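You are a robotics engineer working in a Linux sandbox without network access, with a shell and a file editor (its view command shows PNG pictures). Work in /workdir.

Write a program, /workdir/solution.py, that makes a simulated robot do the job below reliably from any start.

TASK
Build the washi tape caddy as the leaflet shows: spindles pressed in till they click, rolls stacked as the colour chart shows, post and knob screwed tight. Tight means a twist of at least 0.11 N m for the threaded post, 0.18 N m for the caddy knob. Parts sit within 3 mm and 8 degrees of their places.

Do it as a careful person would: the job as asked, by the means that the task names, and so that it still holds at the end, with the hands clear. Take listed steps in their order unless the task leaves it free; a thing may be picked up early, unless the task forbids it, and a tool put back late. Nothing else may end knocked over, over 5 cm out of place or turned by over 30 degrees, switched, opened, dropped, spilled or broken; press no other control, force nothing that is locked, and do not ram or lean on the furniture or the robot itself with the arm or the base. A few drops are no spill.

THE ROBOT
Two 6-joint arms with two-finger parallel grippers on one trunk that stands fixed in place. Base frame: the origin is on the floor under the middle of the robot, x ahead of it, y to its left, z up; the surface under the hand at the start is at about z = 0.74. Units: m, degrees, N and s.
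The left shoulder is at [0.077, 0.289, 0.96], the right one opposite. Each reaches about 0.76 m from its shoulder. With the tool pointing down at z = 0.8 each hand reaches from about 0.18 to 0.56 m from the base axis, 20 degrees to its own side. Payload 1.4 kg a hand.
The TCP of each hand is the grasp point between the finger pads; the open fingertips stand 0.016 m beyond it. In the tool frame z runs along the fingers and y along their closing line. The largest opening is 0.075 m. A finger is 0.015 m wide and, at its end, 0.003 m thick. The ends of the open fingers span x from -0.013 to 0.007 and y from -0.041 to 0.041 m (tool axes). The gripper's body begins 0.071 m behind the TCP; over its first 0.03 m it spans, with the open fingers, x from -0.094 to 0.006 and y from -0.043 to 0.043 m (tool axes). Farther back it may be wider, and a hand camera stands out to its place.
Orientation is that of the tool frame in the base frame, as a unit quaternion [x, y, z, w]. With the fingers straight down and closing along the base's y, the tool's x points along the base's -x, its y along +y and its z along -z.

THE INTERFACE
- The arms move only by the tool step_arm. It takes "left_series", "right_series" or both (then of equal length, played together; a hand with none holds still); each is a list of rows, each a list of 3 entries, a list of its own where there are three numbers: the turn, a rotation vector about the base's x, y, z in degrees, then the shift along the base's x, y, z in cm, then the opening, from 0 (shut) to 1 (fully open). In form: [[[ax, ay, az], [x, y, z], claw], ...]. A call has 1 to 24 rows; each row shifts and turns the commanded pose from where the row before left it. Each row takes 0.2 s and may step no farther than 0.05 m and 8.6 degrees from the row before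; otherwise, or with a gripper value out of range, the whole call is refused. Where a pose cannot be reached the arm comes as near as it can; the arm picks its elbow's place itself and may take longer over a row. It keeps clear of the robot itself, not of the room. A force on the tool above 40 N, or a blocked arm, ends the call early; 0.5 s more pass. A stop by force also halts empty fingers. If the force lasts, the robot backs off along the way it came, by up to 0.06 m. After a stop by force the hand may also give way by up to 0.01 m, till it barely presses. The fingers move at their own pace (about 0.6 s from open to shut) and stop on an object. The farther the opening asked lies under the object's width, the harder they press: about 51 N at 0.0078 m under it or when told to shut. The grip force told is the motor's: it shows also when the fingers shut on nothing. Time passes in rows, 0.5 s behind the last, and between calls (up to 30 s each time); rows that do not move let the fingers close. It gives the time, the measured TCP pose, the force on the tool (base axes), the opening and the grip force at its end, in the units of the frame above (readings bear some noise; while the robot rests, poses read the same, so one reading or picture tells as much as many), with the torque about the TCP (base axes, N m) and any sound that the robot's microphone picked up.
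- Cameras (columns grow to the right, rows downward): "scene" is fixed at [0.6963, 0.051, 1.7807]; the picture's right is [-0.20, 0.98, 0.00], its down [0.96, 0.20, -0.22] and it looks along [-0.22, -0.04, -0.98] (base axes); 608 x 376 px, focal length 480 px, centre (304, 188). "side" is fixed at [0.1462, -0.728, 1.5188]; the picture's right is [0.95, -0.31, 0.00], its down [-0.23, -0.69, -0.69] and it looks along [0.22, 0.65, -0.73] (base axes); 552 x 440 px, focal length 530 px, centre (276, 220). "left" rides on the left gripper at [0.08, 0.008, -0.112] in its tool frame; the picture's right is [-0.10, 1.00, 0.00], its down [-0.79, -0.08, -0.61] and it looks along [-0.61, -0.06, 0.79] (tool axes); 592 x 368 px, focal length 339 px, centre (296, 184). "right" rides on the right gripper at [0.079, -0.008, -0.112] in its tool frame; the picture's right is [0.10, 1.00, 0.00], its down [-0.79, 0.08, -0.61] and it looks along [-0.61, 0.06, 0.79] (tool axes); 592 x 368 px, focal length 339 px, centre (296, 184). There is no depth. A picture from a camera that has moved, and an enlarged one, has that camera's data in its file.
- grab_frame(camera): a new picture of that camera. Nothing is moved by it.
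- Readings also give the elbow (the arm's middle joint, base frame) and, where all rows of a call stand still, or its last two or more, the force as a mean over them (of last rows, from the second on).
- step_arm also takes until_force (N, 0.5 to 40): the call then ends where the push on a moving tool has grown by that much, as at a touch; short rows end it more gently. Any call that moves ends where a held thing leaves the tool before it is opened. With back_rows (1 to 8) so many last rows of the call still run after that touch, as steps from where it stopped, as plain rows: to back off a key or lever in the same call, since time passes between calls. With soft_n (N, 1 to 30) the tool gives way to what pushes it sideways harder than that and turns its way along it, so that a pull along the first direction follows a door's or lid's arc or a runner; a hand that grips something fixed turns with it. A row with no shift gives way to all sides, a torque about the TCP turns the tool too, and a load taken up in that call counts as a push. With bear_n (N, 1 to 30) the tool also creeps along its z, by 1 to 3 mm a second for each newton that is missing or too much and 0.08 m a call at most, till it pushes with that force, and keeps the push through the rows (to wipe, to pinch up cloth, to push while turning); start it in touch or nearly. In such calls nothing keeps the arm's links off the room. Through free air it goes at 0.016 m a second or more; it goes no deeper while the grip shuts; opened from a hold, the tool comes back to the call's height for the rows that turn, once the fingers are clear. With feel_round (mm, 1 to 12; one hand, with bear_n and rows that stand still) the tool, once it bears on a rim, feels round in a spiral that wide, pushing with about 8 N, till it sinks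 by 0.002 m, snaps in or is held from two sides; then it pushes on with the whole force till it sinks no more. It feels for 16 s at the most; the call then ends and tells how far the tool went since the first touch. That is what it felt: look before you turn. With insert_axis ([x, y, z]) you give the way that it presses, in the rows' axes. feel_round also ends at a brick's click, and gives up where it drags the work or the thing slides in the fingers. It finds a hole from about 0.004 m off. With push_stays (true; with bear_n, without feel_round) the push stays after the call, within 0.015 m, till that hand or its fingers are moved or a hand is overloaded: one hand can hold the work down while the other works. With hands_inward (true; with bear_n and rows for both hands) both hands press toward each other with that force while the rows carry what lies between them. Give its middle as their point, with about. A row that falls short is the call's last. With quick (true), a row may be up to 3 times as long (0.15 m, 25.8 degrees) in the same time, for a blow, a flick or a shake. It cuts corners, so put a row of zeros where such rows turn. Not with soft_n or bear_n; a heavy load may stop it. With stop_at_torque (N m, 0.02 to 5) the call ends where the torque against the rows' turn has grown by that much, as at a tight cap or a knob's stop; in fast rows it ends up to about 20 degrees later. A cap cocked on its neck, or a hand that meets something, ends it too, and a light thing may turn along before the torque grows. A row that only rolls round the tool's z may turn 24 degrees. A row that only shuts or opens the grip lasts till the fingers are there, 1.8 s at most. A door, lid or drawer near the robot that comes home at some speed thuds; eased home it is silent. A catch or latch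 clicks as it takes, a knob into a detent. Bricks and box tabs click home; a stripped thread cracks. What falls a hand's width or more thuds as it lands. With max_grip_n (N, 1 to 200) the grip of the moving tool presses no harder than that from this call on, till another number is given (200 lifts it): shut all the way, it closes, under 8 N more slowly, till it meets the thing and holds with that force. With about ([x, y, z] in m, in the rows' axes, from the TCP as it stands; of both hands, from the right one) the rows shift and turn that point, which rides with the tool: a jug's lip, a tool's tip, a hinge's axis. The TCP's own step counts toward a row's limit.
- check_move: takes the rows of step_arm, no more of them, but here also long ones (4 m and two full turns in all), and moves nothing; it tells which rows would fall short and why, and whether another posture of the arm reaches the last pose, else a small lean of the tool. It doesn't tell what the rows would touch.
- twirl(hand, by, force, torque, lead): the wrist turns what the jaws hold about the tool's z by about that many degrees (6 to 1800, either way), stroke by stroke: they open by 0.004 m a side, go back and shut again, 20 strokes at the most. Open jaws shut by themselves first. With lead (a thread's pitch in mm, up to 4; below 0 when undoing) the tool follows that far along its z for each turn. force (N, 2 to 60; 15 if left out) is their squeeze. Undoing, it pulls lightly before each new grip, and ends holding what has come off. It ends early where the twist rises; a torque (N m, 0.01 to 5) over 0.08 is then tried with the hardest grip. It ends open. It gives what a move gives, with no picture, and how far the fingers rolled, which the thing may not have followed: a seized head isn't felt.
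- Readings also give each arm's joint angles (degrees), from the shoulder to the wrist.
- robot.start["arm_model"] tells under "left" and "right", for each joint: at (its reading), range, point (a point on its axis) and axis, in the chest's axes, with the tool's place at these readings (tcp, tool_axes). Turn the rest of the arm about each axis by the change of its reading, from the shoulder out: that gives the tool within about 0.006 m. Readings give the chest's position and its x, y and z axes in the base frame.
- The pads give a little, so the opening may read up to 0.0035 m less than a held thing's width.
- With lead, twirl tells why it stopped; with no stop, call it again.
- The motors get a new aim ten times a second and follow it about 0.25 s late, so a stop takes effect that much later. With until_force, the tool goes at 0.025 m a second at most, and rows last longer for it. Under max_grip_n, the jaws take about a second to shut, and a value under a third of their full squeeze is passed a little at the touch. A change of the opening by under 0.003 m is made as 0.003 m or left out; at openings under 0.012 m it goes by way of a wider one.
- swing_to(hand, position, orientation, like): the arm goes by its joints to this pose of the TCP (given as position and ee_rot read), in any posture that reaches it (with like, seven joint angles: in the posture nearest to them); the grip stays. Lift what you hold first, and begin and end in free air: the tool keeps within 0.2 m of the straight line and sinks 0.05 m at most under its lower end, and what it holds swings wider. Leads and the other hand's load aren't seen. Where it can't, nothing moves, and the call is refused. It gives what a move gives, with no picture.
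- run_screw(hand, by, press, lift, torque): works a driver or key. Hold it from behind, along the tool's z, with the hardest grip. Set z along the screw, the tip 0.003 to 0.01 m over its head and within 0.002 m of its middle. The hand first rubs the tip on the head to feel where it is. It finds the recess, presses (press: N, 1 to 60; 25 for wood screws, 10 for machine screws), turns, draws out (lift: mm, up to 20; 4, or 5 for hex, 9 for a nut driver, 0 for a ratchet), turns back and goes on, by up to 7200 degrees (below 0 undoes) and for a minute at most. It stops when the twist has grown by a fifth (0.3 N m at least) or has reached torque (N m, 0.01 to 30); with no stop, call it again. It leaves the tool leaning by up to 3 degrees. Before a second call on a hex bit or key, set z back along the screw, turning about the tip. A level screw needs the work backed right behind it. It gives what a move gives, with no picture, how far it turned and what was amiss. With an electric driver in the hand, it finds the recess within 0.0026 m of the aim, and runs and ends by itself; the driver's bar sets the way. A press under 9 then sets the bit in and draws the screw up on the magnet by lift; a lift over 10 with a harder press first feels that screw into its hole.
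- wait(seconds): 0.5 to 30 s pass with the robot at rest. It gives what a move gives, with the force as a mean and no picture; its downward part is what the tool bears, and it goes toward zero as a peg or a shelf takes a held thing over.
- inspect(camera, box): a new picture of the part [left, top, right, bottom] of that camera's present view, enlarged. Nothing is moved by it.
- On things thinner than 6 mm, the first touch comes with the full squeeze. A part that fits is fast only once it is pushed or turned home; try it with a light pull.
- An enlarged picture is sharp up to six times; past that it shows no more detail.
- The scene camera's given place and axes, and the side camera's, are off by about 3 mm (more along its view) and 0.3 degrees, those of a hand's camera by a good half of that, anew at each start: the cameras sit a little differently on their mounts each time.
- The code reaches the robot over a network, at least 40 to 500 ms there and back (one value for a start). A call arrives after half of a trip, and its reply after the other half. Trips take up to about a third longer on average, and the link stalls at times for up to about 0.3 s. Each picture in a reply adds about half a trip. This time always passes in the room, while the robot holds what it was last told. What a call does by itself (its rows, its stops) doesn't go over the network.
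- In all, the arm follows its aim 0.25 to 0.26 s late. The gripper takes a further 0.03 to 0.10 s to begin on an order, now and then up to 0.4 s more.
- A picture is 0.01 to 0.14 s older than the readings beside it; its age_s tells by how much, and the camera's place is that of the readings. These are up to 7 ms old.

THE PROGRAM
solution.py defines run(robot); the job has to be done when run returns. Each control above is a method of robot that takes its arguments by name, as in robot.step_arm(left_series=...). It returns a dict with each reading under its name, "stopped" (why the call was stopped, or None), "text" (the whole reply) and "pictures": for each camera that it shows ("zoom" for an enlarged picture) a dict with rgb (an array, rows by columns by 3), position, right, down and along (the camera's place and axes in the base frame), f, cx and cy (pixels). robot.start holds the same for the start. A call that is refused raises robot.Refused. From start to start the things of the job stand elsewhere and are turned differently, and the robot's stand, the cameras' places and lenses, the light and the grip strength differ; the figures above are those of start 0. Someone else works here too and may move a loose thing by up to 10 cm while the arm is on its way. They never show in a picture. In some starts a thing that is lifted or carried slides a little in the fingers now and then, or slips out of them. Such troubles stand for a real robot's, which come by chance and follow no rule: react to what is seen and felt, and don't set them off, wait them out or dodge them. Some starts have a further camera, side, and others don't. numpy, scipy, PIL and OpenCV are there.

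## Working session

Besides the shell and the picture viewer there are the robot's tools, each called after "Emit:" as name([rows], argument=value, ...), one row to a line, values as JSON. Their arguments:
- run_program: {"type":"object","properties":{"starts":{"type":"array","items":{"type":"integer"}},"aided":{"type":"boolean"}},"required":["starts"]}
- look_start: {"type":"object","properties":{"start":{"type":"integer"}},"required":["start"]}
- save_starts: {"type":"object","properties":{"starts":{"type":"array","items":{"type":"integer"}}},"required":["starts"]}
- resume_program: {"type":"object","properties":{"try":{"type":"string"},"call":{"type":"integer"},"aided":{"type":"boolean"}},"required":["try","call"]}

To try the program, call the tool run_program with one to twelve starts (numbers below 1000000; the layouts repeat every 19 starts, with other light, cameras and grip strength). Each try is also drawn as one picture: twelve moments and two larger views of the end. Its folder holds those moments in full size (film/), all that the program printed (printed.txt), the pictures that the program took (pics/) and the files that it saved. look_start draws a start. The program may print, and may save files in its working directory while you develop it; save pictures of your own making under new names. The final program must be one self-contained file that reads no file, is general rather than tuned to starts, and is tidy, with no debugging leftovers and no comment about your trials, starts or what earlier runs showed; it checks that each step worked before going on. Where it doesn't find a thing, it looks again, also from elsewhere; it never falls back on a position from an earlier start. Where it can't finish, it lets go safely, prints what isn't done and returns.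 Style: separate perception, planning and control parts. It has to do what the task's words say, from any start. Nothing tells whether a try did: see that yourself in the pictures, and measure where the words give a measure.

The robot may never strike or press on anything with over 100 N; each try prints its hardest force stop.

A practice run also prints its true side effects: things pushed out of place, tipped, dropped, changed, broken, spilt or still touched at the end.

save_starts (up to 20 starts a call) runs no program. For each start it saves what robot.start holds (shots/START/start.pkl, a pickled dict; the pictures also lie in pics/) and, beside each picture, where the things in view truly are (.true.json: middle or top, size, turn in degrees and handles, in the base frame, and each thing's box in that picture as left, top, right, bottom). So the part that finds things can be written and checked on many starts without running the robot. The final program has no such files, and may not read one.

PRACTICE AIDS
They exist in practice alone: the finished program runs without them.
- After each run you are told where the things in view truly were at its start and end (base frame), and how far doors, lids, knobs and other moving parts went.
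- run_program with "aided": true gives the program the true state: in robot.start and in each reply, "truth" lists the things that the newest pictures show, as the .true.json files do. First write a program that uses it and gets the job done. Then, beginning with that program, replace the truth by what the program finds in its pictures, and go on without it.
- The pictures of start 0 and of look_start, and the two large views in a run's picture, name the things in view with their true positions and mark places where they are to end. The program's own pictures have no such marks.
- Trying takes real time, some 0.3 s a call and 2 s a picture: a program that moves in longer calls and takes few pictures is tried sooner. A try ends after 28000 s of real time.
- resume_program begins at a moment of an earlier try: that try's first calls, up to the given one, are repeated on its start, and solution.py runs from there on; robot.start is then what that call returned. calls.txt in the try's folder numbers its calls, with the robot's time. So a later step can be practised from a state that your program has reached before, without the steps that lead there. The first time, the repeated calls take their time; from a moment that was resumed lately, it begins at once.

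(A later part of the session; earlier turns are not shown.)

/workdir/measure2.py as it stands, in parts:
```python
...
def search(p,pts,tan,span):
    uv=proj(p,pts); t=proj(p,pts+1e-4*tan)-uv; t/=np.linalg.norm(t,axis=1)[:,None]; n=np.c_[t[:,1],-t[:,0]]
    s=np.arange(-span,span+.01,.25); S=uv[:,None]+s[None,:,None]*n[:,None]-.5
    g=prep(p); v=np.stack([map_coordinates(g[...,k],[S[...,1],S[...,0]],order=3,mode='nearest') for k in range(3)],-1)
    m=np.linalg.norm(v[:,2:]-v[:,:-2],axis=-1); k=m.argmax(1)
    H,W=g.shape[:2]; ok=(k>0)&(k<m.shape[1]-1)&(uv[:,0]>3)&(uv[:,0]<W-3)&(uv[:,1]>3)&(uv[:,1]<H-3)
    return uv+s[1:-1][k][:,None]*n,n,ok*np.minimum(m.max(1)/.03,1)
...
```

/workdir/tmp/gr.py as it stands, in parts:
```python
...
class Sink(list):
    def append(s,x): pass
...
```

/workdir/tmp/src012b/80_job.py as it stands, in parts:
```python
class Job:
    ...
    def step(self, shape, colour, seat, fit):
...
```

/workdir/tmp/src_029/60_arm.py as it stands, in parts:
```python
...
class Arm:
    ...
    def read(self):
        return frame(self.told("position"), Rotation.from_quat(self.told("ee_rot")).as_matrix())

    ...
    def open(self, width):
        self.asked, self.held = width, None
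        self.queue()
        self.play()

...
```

```bash
cd /workdir; cat src/20_geometry.py
```

```text
# ======================================================================================
# GEOMETRY
# ======================================================================================

def unit(v):
    return v / np.maximum(np.linalg.norm(v, axis=-1, keepdims=True), 1e-12)


def length(v):
    return float(np.linalg.norm(v))


def turn(vector):
    """The rotation matrix of a rotation vector."""
    return cv2.Rodrigues(np.asarray(vector, float))[0]


def turn_vector(matrix):
    return Rotation.from_matrix(matrix).as_rotvec()


def turn_onto(a, b):
    """The smallest rotation that takes the direction a to the direction b."""
    axis = np.cross(a, b)
    if length(axis) < 1e-9:
        axis = np.cross(a, X if abs(a[0]) < 0.9 else Y)
    return turn(unit(axis) * angle_between(a, b))


def angle_between(a, b):
    return float(np.arctan2(length(np.cross(a, b)), a @ b))


def bearing(v):
    return float(np.arctan2(v[1], v[0]))


def heading(angle):
    return np.array([np.cos(angle), np.sin(angle), 0.0])


def wrap(angle, period=2 * np.pi):
    return (angle + period / 2) % period - period / 2


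def frame(position=(0, 0, 0), rotation=None):
    pose = np.eye(4)
    pose[:3, 3] = position
    if rotation is not None:
        pose[:3, :3] = rotation
    return pose


def inverse(pose):
    return np.linalg.inv(pose)


def apply(pose, points):
    return np.asarray(points) @ pose[:3, :3].T + pose[:3, 3]


def shifted(poses, shift):
    poses = poses.copy()
    poses[..., :3, 3] += shift
    return poses


def levelled(pose):
    return frame(pose[:3, 3], turn(Z * bearing(pose[:3, 0])))


def twist(step, pivot):
    """The motion that turns by step[:3] about the pivot and then shifts by step[3:]."""
    rotation = turn(step[:3])
    return frame(pivot - rotation @ pivot + step[3:], rotation)


def difference(goal, pose):
    """The step that takes a pose to the goal, about the pose's own origin."""
    return np.r_[turn_vector(goal[:3, :3] @ pose[:3, :3].T), goal[:3, 3] - pose[:3, 3]]


def stepped(pose, step):
    return twist(step, pose[:3, 3]) @ pose


def around(angles):
    return np.stack([np.cos(angles), np.sin(angles), np.zeros_like(angles)], -1)


def edge_rows(points, tangents, outward, polarity=0):
    """Edge points as rows: place, direction, outer side, and +1 if that side is the brighter."""
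    rows = np.empty((len(points), 10))
    rows[:, 0:3], rows[:, 3:6], rows[:, 6:9], rows[:, 9] = points, tangents, outward, polarity
    return rows


def circle_rows(centre, radius, spacing, polarity=0, start=0.0, sweep=2 * np.pi):
    count = max(int(radius * sweep / spacing), int(16 * sweep / (2 * np.pi)))
    radial = around(start + (np.arange(count) + 0.5) * sweep / count)
    return edge_rows(centre + radius * radial, np.cross(Z, radial), radial, polarity)


def line_rows(start, end, outward, spacing, polarity=0):
    count = max(int(length(end - start) / spacing), 1)
    share = (np.arange(count)[:, None] + 0.5) / count
    return edge_rows(start + share * (end - start), unit(end - start), outward, polarity)


class Shape:
    """A rigid part: the edges that a camera sees of it, and upright cylinders that fill it."""

    cylinders = np.zeros((0, 5))  # x, y, radius, bottom, top

    @property
    def middle(self):
        return Z * (self.cylinders[:, 3].min() + self.cylinders[:, 4].max()) / 2

    @property
    def extent(self):
        """The radius of a ball round the middle that holds the whole part."""
        x, y, radius, bottom, top = self.cylinders.T
        height = np.maximum(abs(bottom - self.middle[2]), abs(top - self.middle[2]))
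        return float(np.hypot(np.hypot(x, y) + radius, height).max())

    @functools.cache
    def skin(self, spacing):
        """Points on the part's outside."""
        rings = []
        for x, y, radius, bottom, top in self.cylinders:
            count = 4 * int(np.ceil(np.pi * radius / spacing / 2))
            ring = radius * around(np.arange(count) * 2 * np.pi / count)
            rings += [ring + [x, y, z] for z in np.linspace(bottom, top, 2 + int((top - bottom) / spacing))]
        return np.concatenate(rings)

    def hides(self, points, eye):
        """Which points lie behind this part for an eye; all in the part's frame."""
        x, y, radius, bottom, top = self.cylinders.T[:, :, None]
        slack = 0.4 * MM
        ray = eye - points
        px, py = points[:, 0] - x, points[:, 1] - y
        a = ray[:, 0] ** 2 + ray[:, 1] ** 2 + 1e-12
        b = px * ray[:, 0] + py * ray[:, 1]
        square = b * b - a * (px * px + py * py - (radius - slack) ** 2)
        root = np.sqrt(np.maximum(square, 0))
        rise = np.where(abs(ray[:, 2]) < 1e-9, 1e-9, ray[:, 2])
        low, high = (bottom + slack - points[:, 2]) / rise, (top - slack - points[:, 2]) / rise
        enter = np.maximum(np.maximum((-b - root) / a, np.minimum(low, high)), 0)
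        leave = np.minimum(np.minimum((-b + root) / a, np.maximum(low, high)), 1)
        return ((square > 0) & (enter < leave)).any(0)

    def gap(self, points):
        """The distance of points from the part, below zero inside it."""
        x, y, radius, bottom, top = self.cylinders.T[:, :, None]
        out = np.hypot(points[:, 0] - x, points[:, 1] - y) - radius
        over = np.maximum(bottom - points[:, 2], points[:, 2] - top)
        inside = np.minimum(np.maximum(out, over), 0)
        return (np.hypot(np.maximum(out, 0), np.maximum(over, 0)) + inside).min(0)


class Turned(Shape):
    """A part that is round about its z.

    The profile lists (radius, height, mark) in MM, from the bottom outwards and upwards.
    A corner marked "smooth" or "hollow" shows only against the background or not at all;
    a number marks a sharp one, and tells which side is brighter (0: either).
    """

    def __init__(self, name, profile, spacing, holes=()):
        self.name, self.spacing = name, spacing * MM
        self.corners = np.array([corner[:2] for corner in profile]) * MM
        self.marks = [corner[2] for corner in profile]
        slope = unit(np.diff(self.corners, axis=0))
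        self.normals = np.c_[slope[:, 1], -slope[:, 0]]
        self.holes = [circle_rows(centre, radius, 1.2 * MM, 1) for centre, radius in holes]
        self.rings = [circle_rows(Z * height, radius, self.spacing * min(1, radius / (8 * MM)))
                      if radius > 0 else None for radius, height in self.corners]
        cylinders = []
        for (r0, z0), (r1, z1) in zip(self.corners, self.corners[1:]):
            if z1 > z0:
                cuts = np.linspace(0, 1, 2 + int(abs(r1 - r0) / (2.5 * MM)))
                radii, heights = r0 + cuts * (r1 - r0), z0 + cuts * (z1 - z0)
                for radius, low, high in zip(np.minimum(radii[1:], radii[:-1]), heights, heights[1:]):
                    if cylinders and cylinders[-1][2] == radius:
                        cylinders[-1][4] = high
                    else:
                        cylinders.append([0, 0, radius, low, high])
        self.cylinders = np.array(cylinders)

    def edges(self, eye):
        rows = list(self.holes) if self.holes and eye[2] > 0 else []
        for k, (ring, mark) in enumerate(zip(self.rings, self.marks)):
            if ring is None or mark == "hollow":
                continue
            ring, sight = ring.copy(), eye - ring[:, :3]
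            sides = [ring[:, 6:9] * normal[0] + Z * normal[1] for normal in self.normals[k - 1:k + 1]]
            below, above = ((side * sight).sum(1) > 0 for side in sides)
            if mark in (0, "smooth"):
                ring[:, 6:9] = sides[0] + sides[1]
            else:
                ring[:, 9] = mark
            rows.append(ring[below != above if mark == "smooth" else below | above])
        distance, towards = np.hypot(eye[0], eye[1]), bearing(eye)
        for (r0, z0), (r1, z1) in zip(self.corners, self.corners[1:]):
            if z1 - z0 > 1.4 * MM:
                cosine = (r0 + (r1 - r0) / (z1 - z0) * (eye[2] - z0)) / max(distance, 1e-9)
                if abs(cosine) < 1:
                    for side in (-1, 1):
                        radial = heading(towards + side * np.arccos(cosine))
                        rows.append(line_rows(radial * r0 + Z * z0, radial * r1 + Z * z1, radial,
                                              min(self.spacing, 1.5 * MM)))
        return np.concatenate(rows)


class Star(Shape):
    """The three-armed plate; its origin is the middle of its lower face."""

    name, spacing = "plate", 2.5 * MM
    half_width, thickness = 16 * MM, 8 * MM

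    def __init__(self):
        rim, self.holes, cylinders = [], [circle_rows(np.zeros(3), 3.85 * MM, 1.0 * MM, 1)], []
        for k in range(3):
            along, across = heading(k * 120 * DEG), heading((k * 120 + 90) * DEG)
            tip = along * SOCKET_RADIUS
            rim.append(circle_rows(tip, self.half_width, 2.5 * MM, 0, (k * 120 - 90) * DEG, np.pi))
            for side in (across, -across):
                offset = side * self.half_width
                rim.append(line_rows(along * 11 * MM + offset, tip + offset, side, 2.5 * MM))
            self.holes.append(circle_rows(tip, 4.75 * MM, 1.2 * MM, 1))
            cylinders += [[*(tip * share)[:2], self.half_width, 0, self.thickness]
                          for share in (0.2, 0.46, 0.73, 1)]
        self.rim, self.holes = np.concatenate(rim), np.concatenate(self.holes)
        self.cylinders = np.array(cylinders)

    def edges(self, eye):
        near, far = (self.thickness, 0.0) if eye[2] > self.thickness / 2 else (0.0, self.thickness)
        face = np.concatenate([self.rim, self.holes])
        foot = self.rim[((eye - self.rim[:, :3]) * self.rim[:, 6:9]).sum(1) > 0]
        face[:, 2], foot[:, 2] = near, far
        return np.concatenate([face, foot])


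class Slab(Shape):
    """A flat box, its size in MM; its origin is the middle of its upper face."""

    def __init__(self, name, size, spacing, marks=()):
        self.name, self.size, self.spacing, self.marks = name, np.array(size) * MM, spacing * MM, list(marks)
        half = self.size * [0.5, 0.5, 0]
        self.rim = np.concatenate([line_rows(half * (out - along), half * (out + along), out, spacing * MM)
                                   for out, along in ((X, Y), (-X, Y), (Y, X), (-Y, X))])

    @property
    def middle(self):
        return -Z * self.size[2] / 2

    @property
    def extent(self):
        return length(self.size) / 2

    def skin(self, spacing):
        return np.concatenate([self.rim[:, :3], self.rim[:, :3] - Z * self.size[2]])

    def edges(self, eye):
        near = ((eye - self.rim[:, :3]) * self.rim[:, 6:9]).sum(1) > 0
        foot = self.rim[near & (self.size[2] > 0)]
        foot[:, 2] = -self.size[2]
        return np.concatenate([self.rim, foot, *self.marks])

    def hides(self, points, eye):
        ray = np.where(abs(eye - points) < 1e-9, 1e-9, eye - points)
        sides = [(self.middle + sign * (self.size / 2 - 0.4 * MM) - points) / ray for sign in (-1, 1)]
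        enter, leave = np.minimum(*sides).max(1), np.maximum(*sides).min(1)
        return (np.maximum(enter, 0) < np.minimum(leave, 1)) & (self.size[2] > 0)

    def gap(self, points):
        out = abs(points - self.middle) - self.size / 2
        return np.linalg.norm(np.maximum(out, 0), axis=-1) + np.minimum(out.max(-1), 0)


class Cluster(Shape):
    """A rough stand-in for something bulky, made of balls (x, y, z, radius)."""

    name = "arm"

    def __init__(self, balls):
        self.centres, self.radii = balls[:, None, :3], balls[:, 3:]

    @property
    def middle(self):
        return self.centres.mean(0)[0]

    @property
    def extent(self):
        return float((np.linalg.norm(self.centres - self.middle, axis=2) + self.radii).max())

    def hides(self, points, eye):
        sight = points - eye
        share = np.clip(((self.centres - eye) * sight).sum(2) / (sight ** 2).sum(1), 0, 1)
        return (np.linalg.norm(eye + share[..., None] * sight - self.centres, axis=2) < self.radii).any(0)

    def gap(self, points):
        return (np.linalg.norm(points - self.centres, axis=2) - self.radii).min(0)


TABLE_HEIGHT = 0.74
SOCKET_RADIUS = 45 * MM
SOCKETS = {"back": 0.0, "left": 120 * DEG, "right": -120 * DEG}
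BASE_HEIGHT, MAT_HEIGHT = 17.5 * MM, 9 * MM
STUD_HEIGHT, POST_HEIGHT, PEG_LENGTH, ROLL_HEIGHT = 9.5 * MM, 66 * MM, 10 * MM, 15 * MM

BASE = Turned("base", [(0, -17.5, 0), (72, -17.5, 0), (72, -2, "smooth"), (70, 0, "smooth"),
                       (3, 0, "hollow"), (3, 8, "hollow"), (2, 9.5, "hollow"), (0, 9.5, 0)], 4,
              holes=[(heading(angle) * SOCKET_RADIUS, 6.1 * MM) for angle in SOCKETS.values()])
POST = Turned("post", [(0, 0, 0), (10, 0, 0), (10, 11, 0), (10, 66, 0), (2.9, 66, "hollow"),
                       (2.9, 80.5, "hollow"), (2, 82, "smooth"), (0, 82, 0)], 1.5)
SPINDLE = Turned("spindle", [(0, -10, 0), (4.9, -10, "smooth"), (5.9, -9, "smooth"), (5.9, 0, "hollow"),
                             (11.5, 0, 0), (11.5, 63, "smooth"), (9.5, 66, "smooth"), (4, 66, "hollow"),
                             (4, 72, "smooth"), (2.8, 74, "smooth"), (0, 74, 0)], 1.5)
ROLL = Turned("roll", [(0, 0, 0), (20, 0, 0), (20, 15, 0), (13.25, 15, 1), (0, 15, 0)], 2)
KNOB = Turned("knob", [(0, 0, 0), (9, 0, 0), (9, 11, 0), (16, 17.5, "smooth"), (16, 29, "smooth"),
                       (14.5, 32, "smooth"), (8, 35, "smooth"), (0, 35.5, 0)], 1.5)
PLATE = Star()
POST_PIN = Turned("post's pin", [(0, 0, 0), (3, 0, 0), (3, 9, 0), (0, 9, 0)], 2)
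PLATE_RISER = Turned("plate's riser", [(0, -8, 0), (15, -8, 0), (15, 0, 0), (0, 0, 0)], 2)
MAT = Slab("mat", (320, 720, 9), 10)
RACK_HOLES = np.outer([-65, 0, 65], Y) * MM
RACK = Slab("rack", (36, 180, 12), 4, [circle_rows(hole, 6.5 * MM, 2 * MM, 1) for hole in RACK_HOLES])
CHART_COLUMNS = {"back": 0.0, "left": 62 * MM, "right": -62 * MM}
CHART_ROWS = np.array([-28.2, -11.6, 5.0, 21.6]) * MM
CHART = Slab("chart", (100, 190, 0), 4,
             [line_rows(Y * (y + side * 29 * MM) - X * 35 * MM, Y * (y + side * 29 * MM) + X * 12 * MM,
                        Y * side, 4 * MM, 1) for y in CHART_COLUMNS.values() for side in (-1, 1)]
             + [line_rows(np.array([-37.6, y, 0]) * MM, np.array([-37.6, y + 68, 0]) * MM, X, 4 * MM, 1)
                for y in (-90, 22)])
LEAFLET = Slab("leaflet", (330, 480, 6), 10)
BENCH = Slab("robot's bench", (240, 870, 54), 10)


class Part:
    """One thing on the table: a shape at a pose."""

    def __init__(self, shape, pose, colour=None):
        self.shape, self.pose, self.colour = shape, pose, colour

    @property
    def name(self):
        return f"{self.colour} {self.shape.name}" if self.colour else self.shape.name

    @property
    def middle(self):
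        return apply(self.pose, self.shape.middle)

    @property
    def axis(self):
        return self.pose[:3, 2]

    @property
    def lying(self):
        return abs(self.axis[2]) < 0.5

    @property
    def slant(self):
        """How far the part is from standing or lying flat."""
        return abs(wrap(angle_between(self.axis, Z), np.pi / 2))

    @property
    def tipped(self):
        return self.slant > 1.5 * DEG

    @property
    def lookalikes(self):
        """The other ways in which the part may lie and look much the same: end for end."""
        return [self.at(self.pose @ frame(Z * POST_HEIGHT, turn(X * np.pi)))] * (self.shape in (SPINDLE, POST))

    @property
    def face(self):
        """Points where the part shows its own colour."""
        if self.shape is ROLL:
            ring = 17.3 * MM * around(np.arange(24) * 15 * DEG)
            return apply(self.pose, ring + Z * (ROLL_HEIGHT if self.axis[2] > 0 else 0))
        return apply(self.pose, self.shape.skin(6 * MM) * 0.7 + self.shape.middle * 0.3)

    def at(self, pose):
        return Part(self.shape, pose, self.colour)

    def hides(self, points, eye):
        sight = unit(points - eye)
        near = np.linalg.norm(np.cross(self.middle - eye, sight), axis=1) < self.shape.extent
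        hidden = np.zeros(len(points), bool)
        if near.any():
            local = inverse(self.pose)
            hidden[near] = self.shape.hides(apply(local, points[near]), apply(local, eye))
        return hidden

    def gap(self, points):
        return self.shape.gap(apply(inverse(self.pose), points))


def bounds(parts, margin):
    """The corners of a box round some parts."""
    skin = np.concatenate([apply(part.pose, part.shape.skin(12 * MM)) for part in parts])
    return np.array(list(itertools.product(*zip(skin.min(0) - margin, skin.max(0) + margin))))


ROBOT_BENCH = Part(BENCH, frame([0.05, 0, 0.87]))


class Gripper:
    """The gripper at a pose and an opening, as far as it blocks a view or may touch things."""

    # Cuts through a finger in MM: tool z, rear x, front x, thickness.
    CUTS = np.array([(16, -7, 5.5, 2.7), (0, -20, 6, 5.3), (-12, -31, 6, 7.5), (-37, -60, 6, 18),
                     (-55, -94, 6, 25.5), (-71, -94, 6, 25.5)]) * MM
    FULL_OPENING = 75 * MM
    BULK = np.array([(x, y, -82, 13) for x in np.linspace(-84, -4, 5) for y in (-33, -11, 11, 33)]
                    + [(-44, 0, -115, 42), (-44, 0, -170, 52)]
                    + [(15, 0, -115, 12), (35, 0, -115, 12), (55, 0, -115, 12), (83, -6, -116, 22), (83, 6, -116, 22)]) * MM

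    def __init__(self, pose, opening):
        self.pose, self.opening = pose, opening

    @staticmethod
    def hull(cuts):
        corners = [(x, y, z) for z, rear, front, thickness in cuts
                   for x in (rear, front) for y in (0, thickness)]
        return np.unique(ConvexHull(corners).equations.round(9), axis=0)

    @classmethod
    @functools.lru_cache(64)
    def balls(cls, opening):
        """Balls (x, y, z, radius) in the tool's frame that outline the whole hand."""
        balls = []
        for z in np.array([16, 10, 2, -6, -15, -26, -38, -55]) * MM:
            rear, front, thickness = (np.interp(-z, -cls.CUTS[:, 0], cls.CUTS[:, k]) for k in (1, 2, 3))
            for x in np.linspace(rear, front, 3 if z > -20 * MM else 5):
                for side, depth in itertools.product((-1, 1), (0, thickness)):
                    balls.append((x, side * (opening / 2 + depth), z, max(-z, 0) / 40))
        return np.r_[balls, cls.BULK]

    def hides(self, points, eye):
        local = inverse(self.pose)
        points, eye = apply(local, points), apply(local, eye)
        if length(eye - Linkage.CAMERA[:3]) < 0.04:
            share = (-0.058 - eye[2]) / np.maximum(points[:, 2] - eye[2], 1e-9)
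            hidden = eye[0] + share * (points[:, 0] - eye[0]) < 0.008
        else:
            hidden = Cluster(self.BULK + [0, 0, 0, 8 * MM]).hides(points, eye)
        for side, planes in itertools.product((-1, 1), FINGER_HULLS):
            start, end = (p * [1, side, 1] - Y * self.opening / 2 for p in (eye, points))
            margin = np.where(planes[:, 1] < -0.99, 0.6 * MM, 1.5 * MM)
            height = planes[:, :3] @ start + planes[:, 3] - margin
            slope = (end - start) @ planes[:, :3].T
            cross = -height / np.where(abs(slope) < 1e-12, 1e-12, slope)
            enter = np.where(slope < 0, cross, 0).max(1)
            hidden |= enter < np.minimum(np.where(slope >= 0, cross, 1).min(1), 1)
        return hidden


FINGER_HULLS = [Gripper.hull(Gripper.CUTS[:3]), Gripper.hull(Gripper.CUTS[2:])]


class Fingers(Shape):
    """The outline of the open fingers, as the hand's own camera sees it."""

    name = "fingers"
    middle, extent = np.zeros(3), 0.0

    def __init__(self, opening):
        self.rows = []
        for side in (-1, 1):
            inner, tip, bend, root = (np.array([x * MM, side * (opening / 2 + y * MM), z * MM]) for x, y, z in
                                      ((5.5, 0, 15.8), (5.5, 2.7, 15.8), (5.7, 7.4, -11.1), (5.9, 25.3, -54.1)))
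            for start, end, outward, spacing in ((inner, tip, Z, 0.2), (tip, bend, Y * side, 1.5), (bend, root, Y * side, 2.5)):
                self.rows.append(line_rows(start + 0.12 * (end - start), end - 0.12 * (end - start),
                                           outward, spacing * MM, 1))

    def edges(self, eye):
        return np.concatenate(self.rows)
```

```bash
cd /workdir; python tmp/ov.py 029_start113 0 62 2>&1 | tail -5
```

```text
62 pads in part [ 0.   -2.54 19.43] axis in tool [0.16 0.   0.99] axis [ 0.01  0.   -1.  ]
post: the post sits badly in the hand
end of record
```

View /workdir/tmp/o.png

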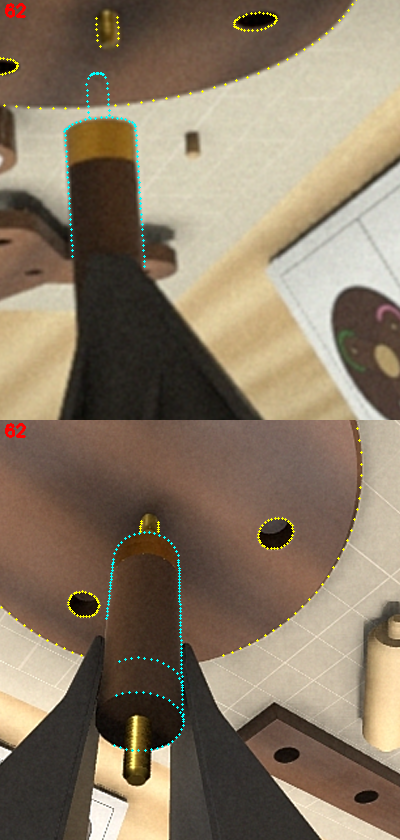

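```bash
cd /workdir; cat > tmp/rv.py <<'E'
import glob,re
rows=[]
for f in sorted(glob.glob('runs/0[12]*/notes.txt')):
    L=open(f).read().split('\n'); step=''
    for i,l in enumerate(L):
        m=re.search(r'STEP (.*) [\d.]+$',l)
        if m: step=m.group(1)
        m=re.search(r'reversed ([-\d.e]+) against ([-\d.e]+)',l)
        if m:
            a,b=float(m.group(1)),float(m.group(2))
            kind='hand' if 'held' in L[i-1] else 'pick'
            rows.append((kind,step.split()[-1],a/max(b,1e-3),a,b,f.split('/')[1],l.split()[0]))
import numpy as np
for kind in ('hand','pick'):
  for s in ('post','spindle'):
    r=[x for x in rows if x[0]==kind and x[1]==s]
    if not r: continue
    q=np.array([x[2] for x in r]); print(kind,s,len(r),np.percentile(q,[5,25,50,75,90,97]).round(2))
    for x in sorted(r,key=lambda x:-x[2])[:14]: print('    %.2f %.2f %.2f'%x[2:5],*x[5:])
E
python tmp/rv.py; cat src/40_survey.py
```

```text
hand post 54 [0.67 0.7  0.73 0.75 0.79 0.81]
    1.11 6.55 5.92 029_start113 [62]
    0.81 7.67 9.47 029_start80 [60]
    0.81 7.48 9.29 023_start61 [189]
    0.80 7.61 9.49 021_start55 [57]
    0.80 7.56 9.47 029_start77 [58]
    0.80 6.76 8.50 018_start43 [66]
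    0.78 5.83 7.51 018_start47 [55]
    0.77 6.52 8.41 023_start65 [111]
    0.77 6.55 8.46 029_start79 [57]
    0.76 6.76 8.86 023_start64 [83]
    0.76 6.87 9.03 025_start71 [92]
    0.76 6.52 8.58 029_start85 [56]
    0.75 7.04 9.36 023_start58 [56]
    0.75 6.41 8.55 029_start74 [55]
hand spindle 163 [0.49 0.58 0.63 0.67 0.71 0.75]
    0.95 7.16 7.57 029_start74 [267]
    0.87 7.76 8.97 025_start68 [281]
    0.84 7.81 9.26 029_start74 [270]
    0.79 6.78 8.54 029_start78 [179]
    0.76 8.07 10.67 021_start41 [159]
    0.75 7.65 10.15 025_start73 [382]
    0.75 7.39 9.89 023_start61 [321]
    0.75 8.17 10.96 021_start55 [207]
    0.74 7.26 9.79 023_start58 [156]
    0.74 7.84 10.59 018_start40 [201]
    0.73 6.83 9.33 021_start42 [235]
    0.73 7.45 10.20 029_start81 [252]
    0.73 7.38 10.14 021_start41 [189]
    0.72 7.07 9.79 025_start71 [215]
pick post 7 [0.7  0.75 0.78 0.85 0.87 0.89]
    0.90 8.14 9.08 025_start73 [85]
    0.86 6.22 7.25 025_start67 [75]
    0.85 7.55 8.89 029_start82 [74]
    0.78 5.16 6.62 029_start82 [87]
    0.78 6.90 8.87 025_start68 [78]
    0.72 5.45 7.55 025_start67 [88]
    0.69 4.17 6.07 025_start68 [90]
pick spindle 294 [0.55 0.62 0.72 0.83 0.88 0.96]
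    9.36 5.44 0.58 029_start76 [151]
    2.26 5.18 2.30 021_start75 [212]
    1.25 10.11 8.10 021_start49 [237]
    1.22 8.68 7.11 029_start84 [224]
    1.07 2.43 2.28 018_start40 [167]
    1.06 6.99 6.63 021_start49 [234]
    1.05 2.93 2.78 029_start76 [154]
    1.00 6.56 6.58 021_start62 [209]
    0.97 8.54 8.80 029_start74 [301]
    0.96 7.91 8.22 021_start49 [231]
    0.95 7.74 8.18 018_start56 [205]
    0.94 7.81 8.29 021_start49 [239]
    0.94 7.27 7.75 025_start69 [246]
    0.92 7.79 8.43 023_start65 [232]
class Scene:
    """What is known to stand on the table."""

    def __init__(self):
        self.parts = []

    def all(self, shape):
        return [part for part in self.parts if part.shape is shape]

    def the(self, shape):
        return self.all(shape)[0]

    def screens(self, part):
        """The things that may hide some of a part."""
        return [other for other in self.near(part.middle, 0.15, [part]) if other.shape not in (MAT, CHART)]

    def near(self, place, radius, but=()):
        return [part for part in self.parts
                if part not in but and length(part.middle - place) < radius + part.shape.extent]

    def floors(self):
        return [part for part in self.parts if part.shape in (MAT, RACK, BASE)]

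    def ground(self, points):
        """The height of the surface that a thing would rest on at these points."""
        flat = np.array(points, float).reshape(-1, 3)
        heights = np.full(len(flat), TABLE_HEIGHT)
        for floor in self.floors():
            flat[:, 2] = floor.pose[2, 3] - 2.5 * MM
            heights = np.where(floor.gap(flat) < 0, np.maximum(heights, floor.pose[2, 3]), heights)
        return heights.reshape(np.shape(points)[:-1])

    def settled(self, part):
        """The part as it comes to rest at its place: flat, or tipped over the mat's edge."""
        skin = apply(part.pose, part.shape.skin(3 * MM)) - part.middle

        def height(rotation):
            points = skin @ rotation.T
            return float((self.ground(points + part.middle) - points[:, 2]).max())

        best, lowest = np.eye(3), height(np.eye(3))
        under = self.ground(skin[skin[:, 2] < skin[:, 2].min() + 4 * MM] + part.middle)
        if np.ptp(under) > 0 and self.all(MAT):
            for axis in around(bearing(self.the(MAT).pose[:3, 0]) + np.arange(8) * 45 * DEG):
                for tilt in np.arange(2, 29, 2) * DEG:
                    level = height(turn(axis * tilt))
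                    if level < lowest - 0.2 * MM:
                        best, lowest = turn(axis * tilt), level
        centre = np.r_[part.middle[:2], lowest]
        return part.at(frame(centre, best) @ frame(-part.middle) @ part.pose)

    def crowded(self, part):
        """Whether the part would be inside a known one."""
        skin = apply(part.pose, part.shape.skin(6 * MM) * 0.75 + part.shape.middle * 0.25)
        return any(other.gap(skin).min() < -1.5 * MM for other in self.near(part.middle, part.shape.extent)
                   if other.shape not in (MAT, CHART, RACK))

    def propped(self, part):
        """Whether a known thing is there to hold up the high side of a tipped part."""
        skin = apply(part.pose, part.shape.skin(3 * MM))
        high = skin[skin[:, 2] > skin[:, 2].min() + 7 * MM]
        return any(other.gap(high).min() < 6 * MM for other in self.near(part.middle, part.shape.extent))


def rest_guesses(scene, part, eye):
    """Where along its line of sight a spotted part may rest, and how it would lie there."""
    if isinstance(part.shape, Slab) or part.shape is BASE:
        return [part]
    if part.shape is SPINDLE and part.axis[2] > 0.9:
        holes = [apply(rack.pose, hole) for rack in scene.all(RACK) for hole in RACK_HOLES]
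        return [part.at(frame(hole)) for hole in holes if length(hole - part.pose[:3, 3]) < 8 * MM]
    if part.shape is PLATE:
        return [part]
    guesses, sight = [], (part.middle - eye) / (part.middle[2] - eye[2])
    for level in sorted({TABLE_HEIGHT, *(floor.pose[2, 3] for floor in scene.floors())}):
        moved = part.at(shifted(part.pose, sight * (level - TopView.LEVEL)))
        for nudge in np.array([(0, 0, 0), (4, 4, 0), (-4, -4, 0), (4, -4, 0), (-4, 4, 0)]) * MM:
            if abs(scene.ground(moved.middle + nudge) - level) < MM:
                rested = scene.settled(moved.at(shifted(moved.pose, nudge)))
                back = part.middle + sight * (rested.middle[2] - part.middle[2]) - rested.middle
                guess = rested.at(shifted(rested.pose, back))
                if all(angle_between(guess.axis, other.axis) > 5 * DEG
                       or abs(guess.middle[2] - other.middle[2]) > 2.5 * MM for other in guesses):
                    guesses.append(guess)
    return guesses


def rest_doubt(part, shift):
    """How far off a resting part may be, if its place is known to within shift (MM)."""
    tilt, rise = (5, 0.8) if part.tipped else (0.3, 0.3)
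    spin = 0.3 if isinstance(part.shape, Turned) and not part.shape.holes and abs(part.axis[2]) > 0.7 else 5
    return spread([tilt, tilt, spin], [shift, shift, rise])


def refit(scene, part, views, reach, blockers):
    """A resting part moved onto its edges in the views, and how well they bear it out."""
    doubt, blockers = rest_doubt(part, 3), [*scene.screens(part), *blockers]
    fit = fit_edges([part], views, part.middle, doubt, reach, blockers)
    views = [view for view in views if view.shows(part.middle, -30)]
    if part.tipped and views and fit.support < 0.85:
        tilts = turns_within(8 * DEG, 4 * DEG, unit(np.cross(Z, part.axis)), part.middle)
        fit = best_of(fit, seek_edges([part], views, part.middle, doubt, MM, blockers, shifts_within(7 * MM, MM, X, Y), tilts))
    fitted = part.at(fit.motion @ part.pose)
    return fitted, fit.support * (fitted.slant > part.slant / 2 - DEG)


def fit_closely(part, view, blockers):
    """The fit of a resting part in a hand's view from near by; it may be shifted, turned or tipped."""
    doubt, shifts = spread(0.4, 2.5) + rest_doubt(part, 1.5), shifts_within(24 * MM, 2 * MM, X, Y)
    fit = fit_edges([part], [view], part.middle, doubt, 7 * MM, blockers)
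    if fit.support < Fit.CLEAR or part.lying:
        turns = turns_within(24 * DEG * (part.lying or part.shape is PLATE), 4 * DEG, Z, part.middle)
        fit = best_of(fit, seek_edges([part], [view], part.middle, doubt, 1.5 * MM, blockers, shifts, turns))
    if fit.support < Fit.CLEAR:
        tilts = [tilt for axis in around(np.arange(4) * 45 * DEG) for tilt in turns_within(20 * DEG, 10 * DEG, axis, part.middle)]
        tipped = seek_edges([part], [view], part.middle, doubt + spread([5, 5, 0], [0, 0, 3]), 1.5 * MM, blockers, shifts, tilts)
        fit = tipped if tipped.support > Fit.CLEAR + 0.08 else fit
    return fit


def tint(scene, part, points, views, blockers=()):
    """The colour at some points of a part, in logarithms, against the mat's in the same light."""
    ring = part.middle + np.concatenate([(part.shape.extent * share + 12 * MM) * around(np.arange(36) * 10 * DEG)
                                         for share in (1.0, 1.25, 1.5)])
    ring[:, 2] = scene.ground(ring)
    ring = ring[(ring[:, 2] < TopView.LEVEL + MM) & (scene.the(CHART).gap(ring) > 2 * MM)]
    for blocker in (*scene.near(part.middle, 0.2, [part, scene.the(MAT)]), *blockers):
        points, ring = (spots[~blocker.hides(spots, views[0].eye)] for spots in (points, ring))
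    tints = []
    for view in views:
        own, ground = points[view.shows(points)], ring[view.shows(ring)]
        if len(own) > 2 and len(ground) > 5:
            light = np.log(view.colours(ground) + 20) - (ground[:, 2:] < TABLE_HEIGHT + MM) * TABLE_TINT
            tints.extend(np.log(view.colours(own) + 20) - np.median(light, axis=0))
    return np.median(tints, axis=0) if tints else None


TABLE_TINT = np.array([0.02, -0.06, -0.18])
TINTS = {"black": (-0.92, -0.87, -0.78), "brown": (-0.21, -0.44, -0.65), "grey": (-0.11, -0.05, 0.0),
         "white": (0.26, 0.28, 0.30), "red": (0.09, -0.68, -0.66), "orange": (0.22, -0.20, -0.77),
         "yellow": (0.24, 0.18, -0.69), "pink": (0.23, -0.05, 0.12), "purple": (-0.24, -0.52, 0.12),
         "blue": (-0.74, -0.41, 0.12), "teal": (-0.84, 0.03, 0.08), "green": (-0.58, -0.01, -0.49)}


def name_colours(tints, names):
    """Gives each tint a different one of the names; None where none is near enough."""
    misses = np.linalg.norm(np.array(tints)[:, None] - np.array([TINTS[name] for name in names]), axis=2)
    named = [None] * len(tints)
    for row, column in zip(*linear_sum_assignment(np.minimum(misses, 0.8) ** 2)):
        if misses[row, column] < 0.55:
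            named[row] = names[column]
    return named


def read_chart(scene, views, blockers=()):
    """The colours of each stack from the bottom up, or None if the chart can't be read."""
    chart = scene.the(CHART)
    ends = np.array([(x, y, 0) for x in (-4, -2, 0, 2, 4) for y in (-27.2, -26.2, 26.2, 27.2)]) * MM
    cells = [X * x + Y * y for y in CHART_COLUMNS.values() for x in CHART_ROWS]
    for pose in (chart.pose, chart.pose @ frame(rotation=turn(Z * np.pi))):
        tints = [tint(scene, chart, apply(pose, centre + ends), views, blockers) for centre in cells]
        if all(cell is not None for cell in tints):
            names = name_colours(tints, list(TINTS))
            if None not in names:
                return {stack: names[4 * k:4 * k + 4] for k, stack in enumerate(CHART_COLUMNS)}
    return None


def leaflet_behind(mat):
    """The leaflet leans back from a line just behind the mat."""
    back = mat.pose[:3, 0] * np.sign(mat.pose[0, 0])
    rotation = turn(Z * bearing(back)) @ turn(Y * -61 * DEG)
    foot = np.r_[(mat.pose[:3, 3] + back * (MAT.size[0] / 2 + 0.03))[:2], TABLE_HEIGHT]
    return Part(LEAFLET, frame(foot + rotation[:, 0] * LEAFLET.size[0] / 2, rotation))


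class Search:
    """Looks through views from one eye for the parts that the scene still lacks."""

    WORKSPACE = ((0.15, -0.58), (0.82, 0.58))
    COUNTS = {ROLL: 12, SPINDLE: 3}
    # The ways that things lie: shape, least merit, (tilt, turns, sweep, rise), size of the patches searched.
    USUAL = [(MAT, 0.45, (0, 120, 180, -MAT_HEIGHT), 1.2),
             (CHART, 0.55, (0, 120, 360, 0), 1.2),
             (BASE, 0.5, (0, 12, 120, 0), 0.3),
             (RACK, 0.58, (0, 45, 180, 0), 1.2),
             (PLATE, 0.5, (0, 20, 120, 8 * MM), 0.3),
             (ROLL, 0.55, (0, 1, 360, 0), 0.2),
             (SPINDLE, 0.42, (90, 45, 360, 0), 0.25),
             (SPINDLE, 0.42, (0, 1, 360, 2 * MM), 0.05),
             (POST, 0.52, (0, 1, 360, 0), 0.05),
             (KNOB, 0.4, (0, 1, 360, 0), 0.2)]
    FALLEN = [(PLATE, 0.5, (0, 20, 120, 0), 0.3),
              (PLATE, 0.5, (0, 20, 120, -MAT_HEIGHT), 0.3),
              (ROLL, 0.58, (90, 18, 180, 0), 0.2),
              (ROLL, 0.58, (25, 12, 360, 0), 0.2),
              (ROLL, 0.58, (42, 16, 360, 0), 0.2),
              (SPINDLE, 0.45, (76, 45, 360, 0), 0.25),
              (SPINDLE, 0.45, (104, 45, 360, 0), 0.25),
              (POST, 0.5, (90, 45, 360, 0), 0.25),
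              (POST, 0.5, (76, 45, 360, 0), 0.25),
              (POST, 0.5, (104, 45, 360, 0), 0.25),
              (KNOB, 0.42, (90, 24, 360, 0), 0.2),
              (KNOB, 0.42, (180, 1, 360, 0), 0.2)]

    def __init__(self, scene, views, blockers, region=WORKSPACE, phantoms=()):
        """phantoms are parts that once seemed to be there, and weren't at a closer look."""
        self.scene, self.views, self.blockers, self.region, self.phantoms = scene, views, blockers, region, phantoms
        self.nearness = float(np.clip(views[0].eye[2] - TABLE_HEIGHT, 0.45, 1.0))
        self.tops = {}

    @classmethod
    def grid(cls, spacing):
        """Spots all over the table."""
        axes = (np.arange(low, high, spacing) for low, high in zip(*cls.WORKSPACE))
        return np.array([(x, y, TopView.LEVEL) for x, y in itertools.product(*axes)])

    @classmethod
    def within_sight(cls, scene, view, gripper, phantoms=()):
        """A search of as much of the table as a hand's camera shows well."""
        grid = cls.grid(0.02)
        shown = grid[view.shows(grid) & (np.linalg.norm(grid - view.eye, axis=1) < 0.52), :2]
        region = (shown.min(0), shown.max(0) + 0.02) if len(shown) else cls.WORKSPACE
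        return cls(scene, [view], [ROBOT_BENCH, gripper], region, phantoms)

    @classmethod
    def lacking(cls, scene, wanted):
        """How many of each wanted shape the scene lacks."""
        counts = {shape: cls.COUNTS.get(shape, 1) - len(scene.all(shape)) for shape, *_ in wanted}
        return {shape: count for shape, count in counts.items() if count > 0}

    def recheck(self, parts):
        """Drops those of some known parts that the views don't bear out, and gives them."""
        doubted = [part for part in parts if refit(self.scene, part, self.views, 4 * MM, self.blockers)[1] < 0.45]
        self.scene.parts = [part for part in self.scene.parts if part not in doubted]
        return doubted

    @classmethod
    def restore(cls, scene, parts):
        """Takes back known parts that a search has neither found nor ruled out: they may be hidden."""
        for part in parts:
            most = 1 if part.colour else cls.COUNTS.get(part.shape, 1)
            if sum(other.name == part.name for other in scene.parts) < most and not scene.crowded(part):
                scene.parts.append(part)

    def top(self, shape):
        coarse = isinstance(shape, Slab)
        if coarse not in self.tops:
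            self.tops[coarse] = TopView(self.views, self.region, *((3 * MM, 0.42) if coarse else (1.5 * MM, 0.11)))
            self.tops[coarse].erase([part for part in self.scene.parts if not (coarse and part.shape is MAT)])
        self.tops[coarse].blank(self.blockers + [leaflet_behind(mat) for mat in self.scene.all(MAT)])
        return self.tops[coarse]

    def run(self, wanted):
        for shape, lacking in self.lacking(self.scene, wanted).items():
            if shape is MAT or self.scene.all(MAT):
                found = [pair for way in wanted if way[0] is shape for pair in self.spot(*way, lacking)]
                self.take(shape, [part for _, part in sorted(found, key=lambda pair: -pair[0])], lacking)

    def take(self, shape, candidates, lacking):
        taken = []
        for part in candidates:
            if isinstance(shape, Slab):
                part.pose = levelled(part.pose)
            if len(taken) < lacking and not self.scene.crowded(part):
                taken.append(part)
                self.scene.parts.append(part)
        if shape is ROLL and taken:
            self.name_rolls(taken)
        for top in self.tops.values():
            top.erase([part for part in taken if part.shape is not MAT])

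    def name_rolls(self, rolls):
        tints = {roll: tint(self.scene, roll, roll.face, self.views, self.blockers) for roll in rolls}
        tints = {roll: value for roll, value in tints.items() if value is not None}
        free = [name for name in TINTS if all(roll.colour != name for roll in self.scene.all(ROLL))]
        for roll, name in zip(tints, name_colours(list(tints.values()), free) if tints else ()):
            roll.colour = name
        self.scene.parts = [part for part in self.scene.parts if part.shape is not ROLL or part.colour]

    def spot(self, shape, least, way, patch, lacking):
        """The places where a shape is seen to lie in one way, as (merit, part)."""
        top, tried, found = self.top(shape), [], []
        likeness = top.paleness(self.scene.the(MAT)) if shape in (SPINDLE, KNOB) else None
        parts = [Part(shape, pose) for pose in resting_poses(shape, *way)]
        for score, part in top.matches(parts, patch * self.nearness, likeness):
            if len(tried) == 3 + lacking + 2 * (shape is SPINDLE) * lacking:
                break
            if all(length(part.middle - other.middle) > 15 * MM or part.axis @ other.axis < 0.7 for other in tried):
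                guesses = [guess for guess in rest_guesses(self.scene, part, top.eye) if self.plausible(guess)]
                if guesses:
                    tried.append(part)
                    support, part = self.best_fit(guesses, 2 * top.cell)
                    if part.lying:
                        support, part = self.best_fit([part, *part.lookalikes], 2 * top.cell)
                    found.append(((support + score) / 2 * (support > 0), part))
        return [(merit, part) for merit, part in found if merit > least]

    def plausible(self, part):
        """Whether a part can rest so, and enough of it shows from behind the known ones to judge by."""
        if self.scene.crowded(part) or (part.tipped and not self.scene.propped(part)):
            return False
        return isinstance(part.shape, Slab) or exposure(part, self.views[0].eye, self.scene.screens(part)) > 0.55

    def best_fit(self, guesses, reach):
        """The support and the part for the best of some guesses; a phantom has no support."""
        fitted = [refit(self.scene, guess, self.views, reach, self.blockers) for guess in guesses]
        return max(((support * (not self.ruled_out(part)), part) for part, support in fitted), key=lambda pair: pair[0])

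    def ruled_out(self, part):
        return any(other.shape is part.shape and length(other.middle - part.middle) < 10 * MM
                   and abs(other.axis @ part.axis) > np.cos(10 * DEG) for other in self.phantoms)
```

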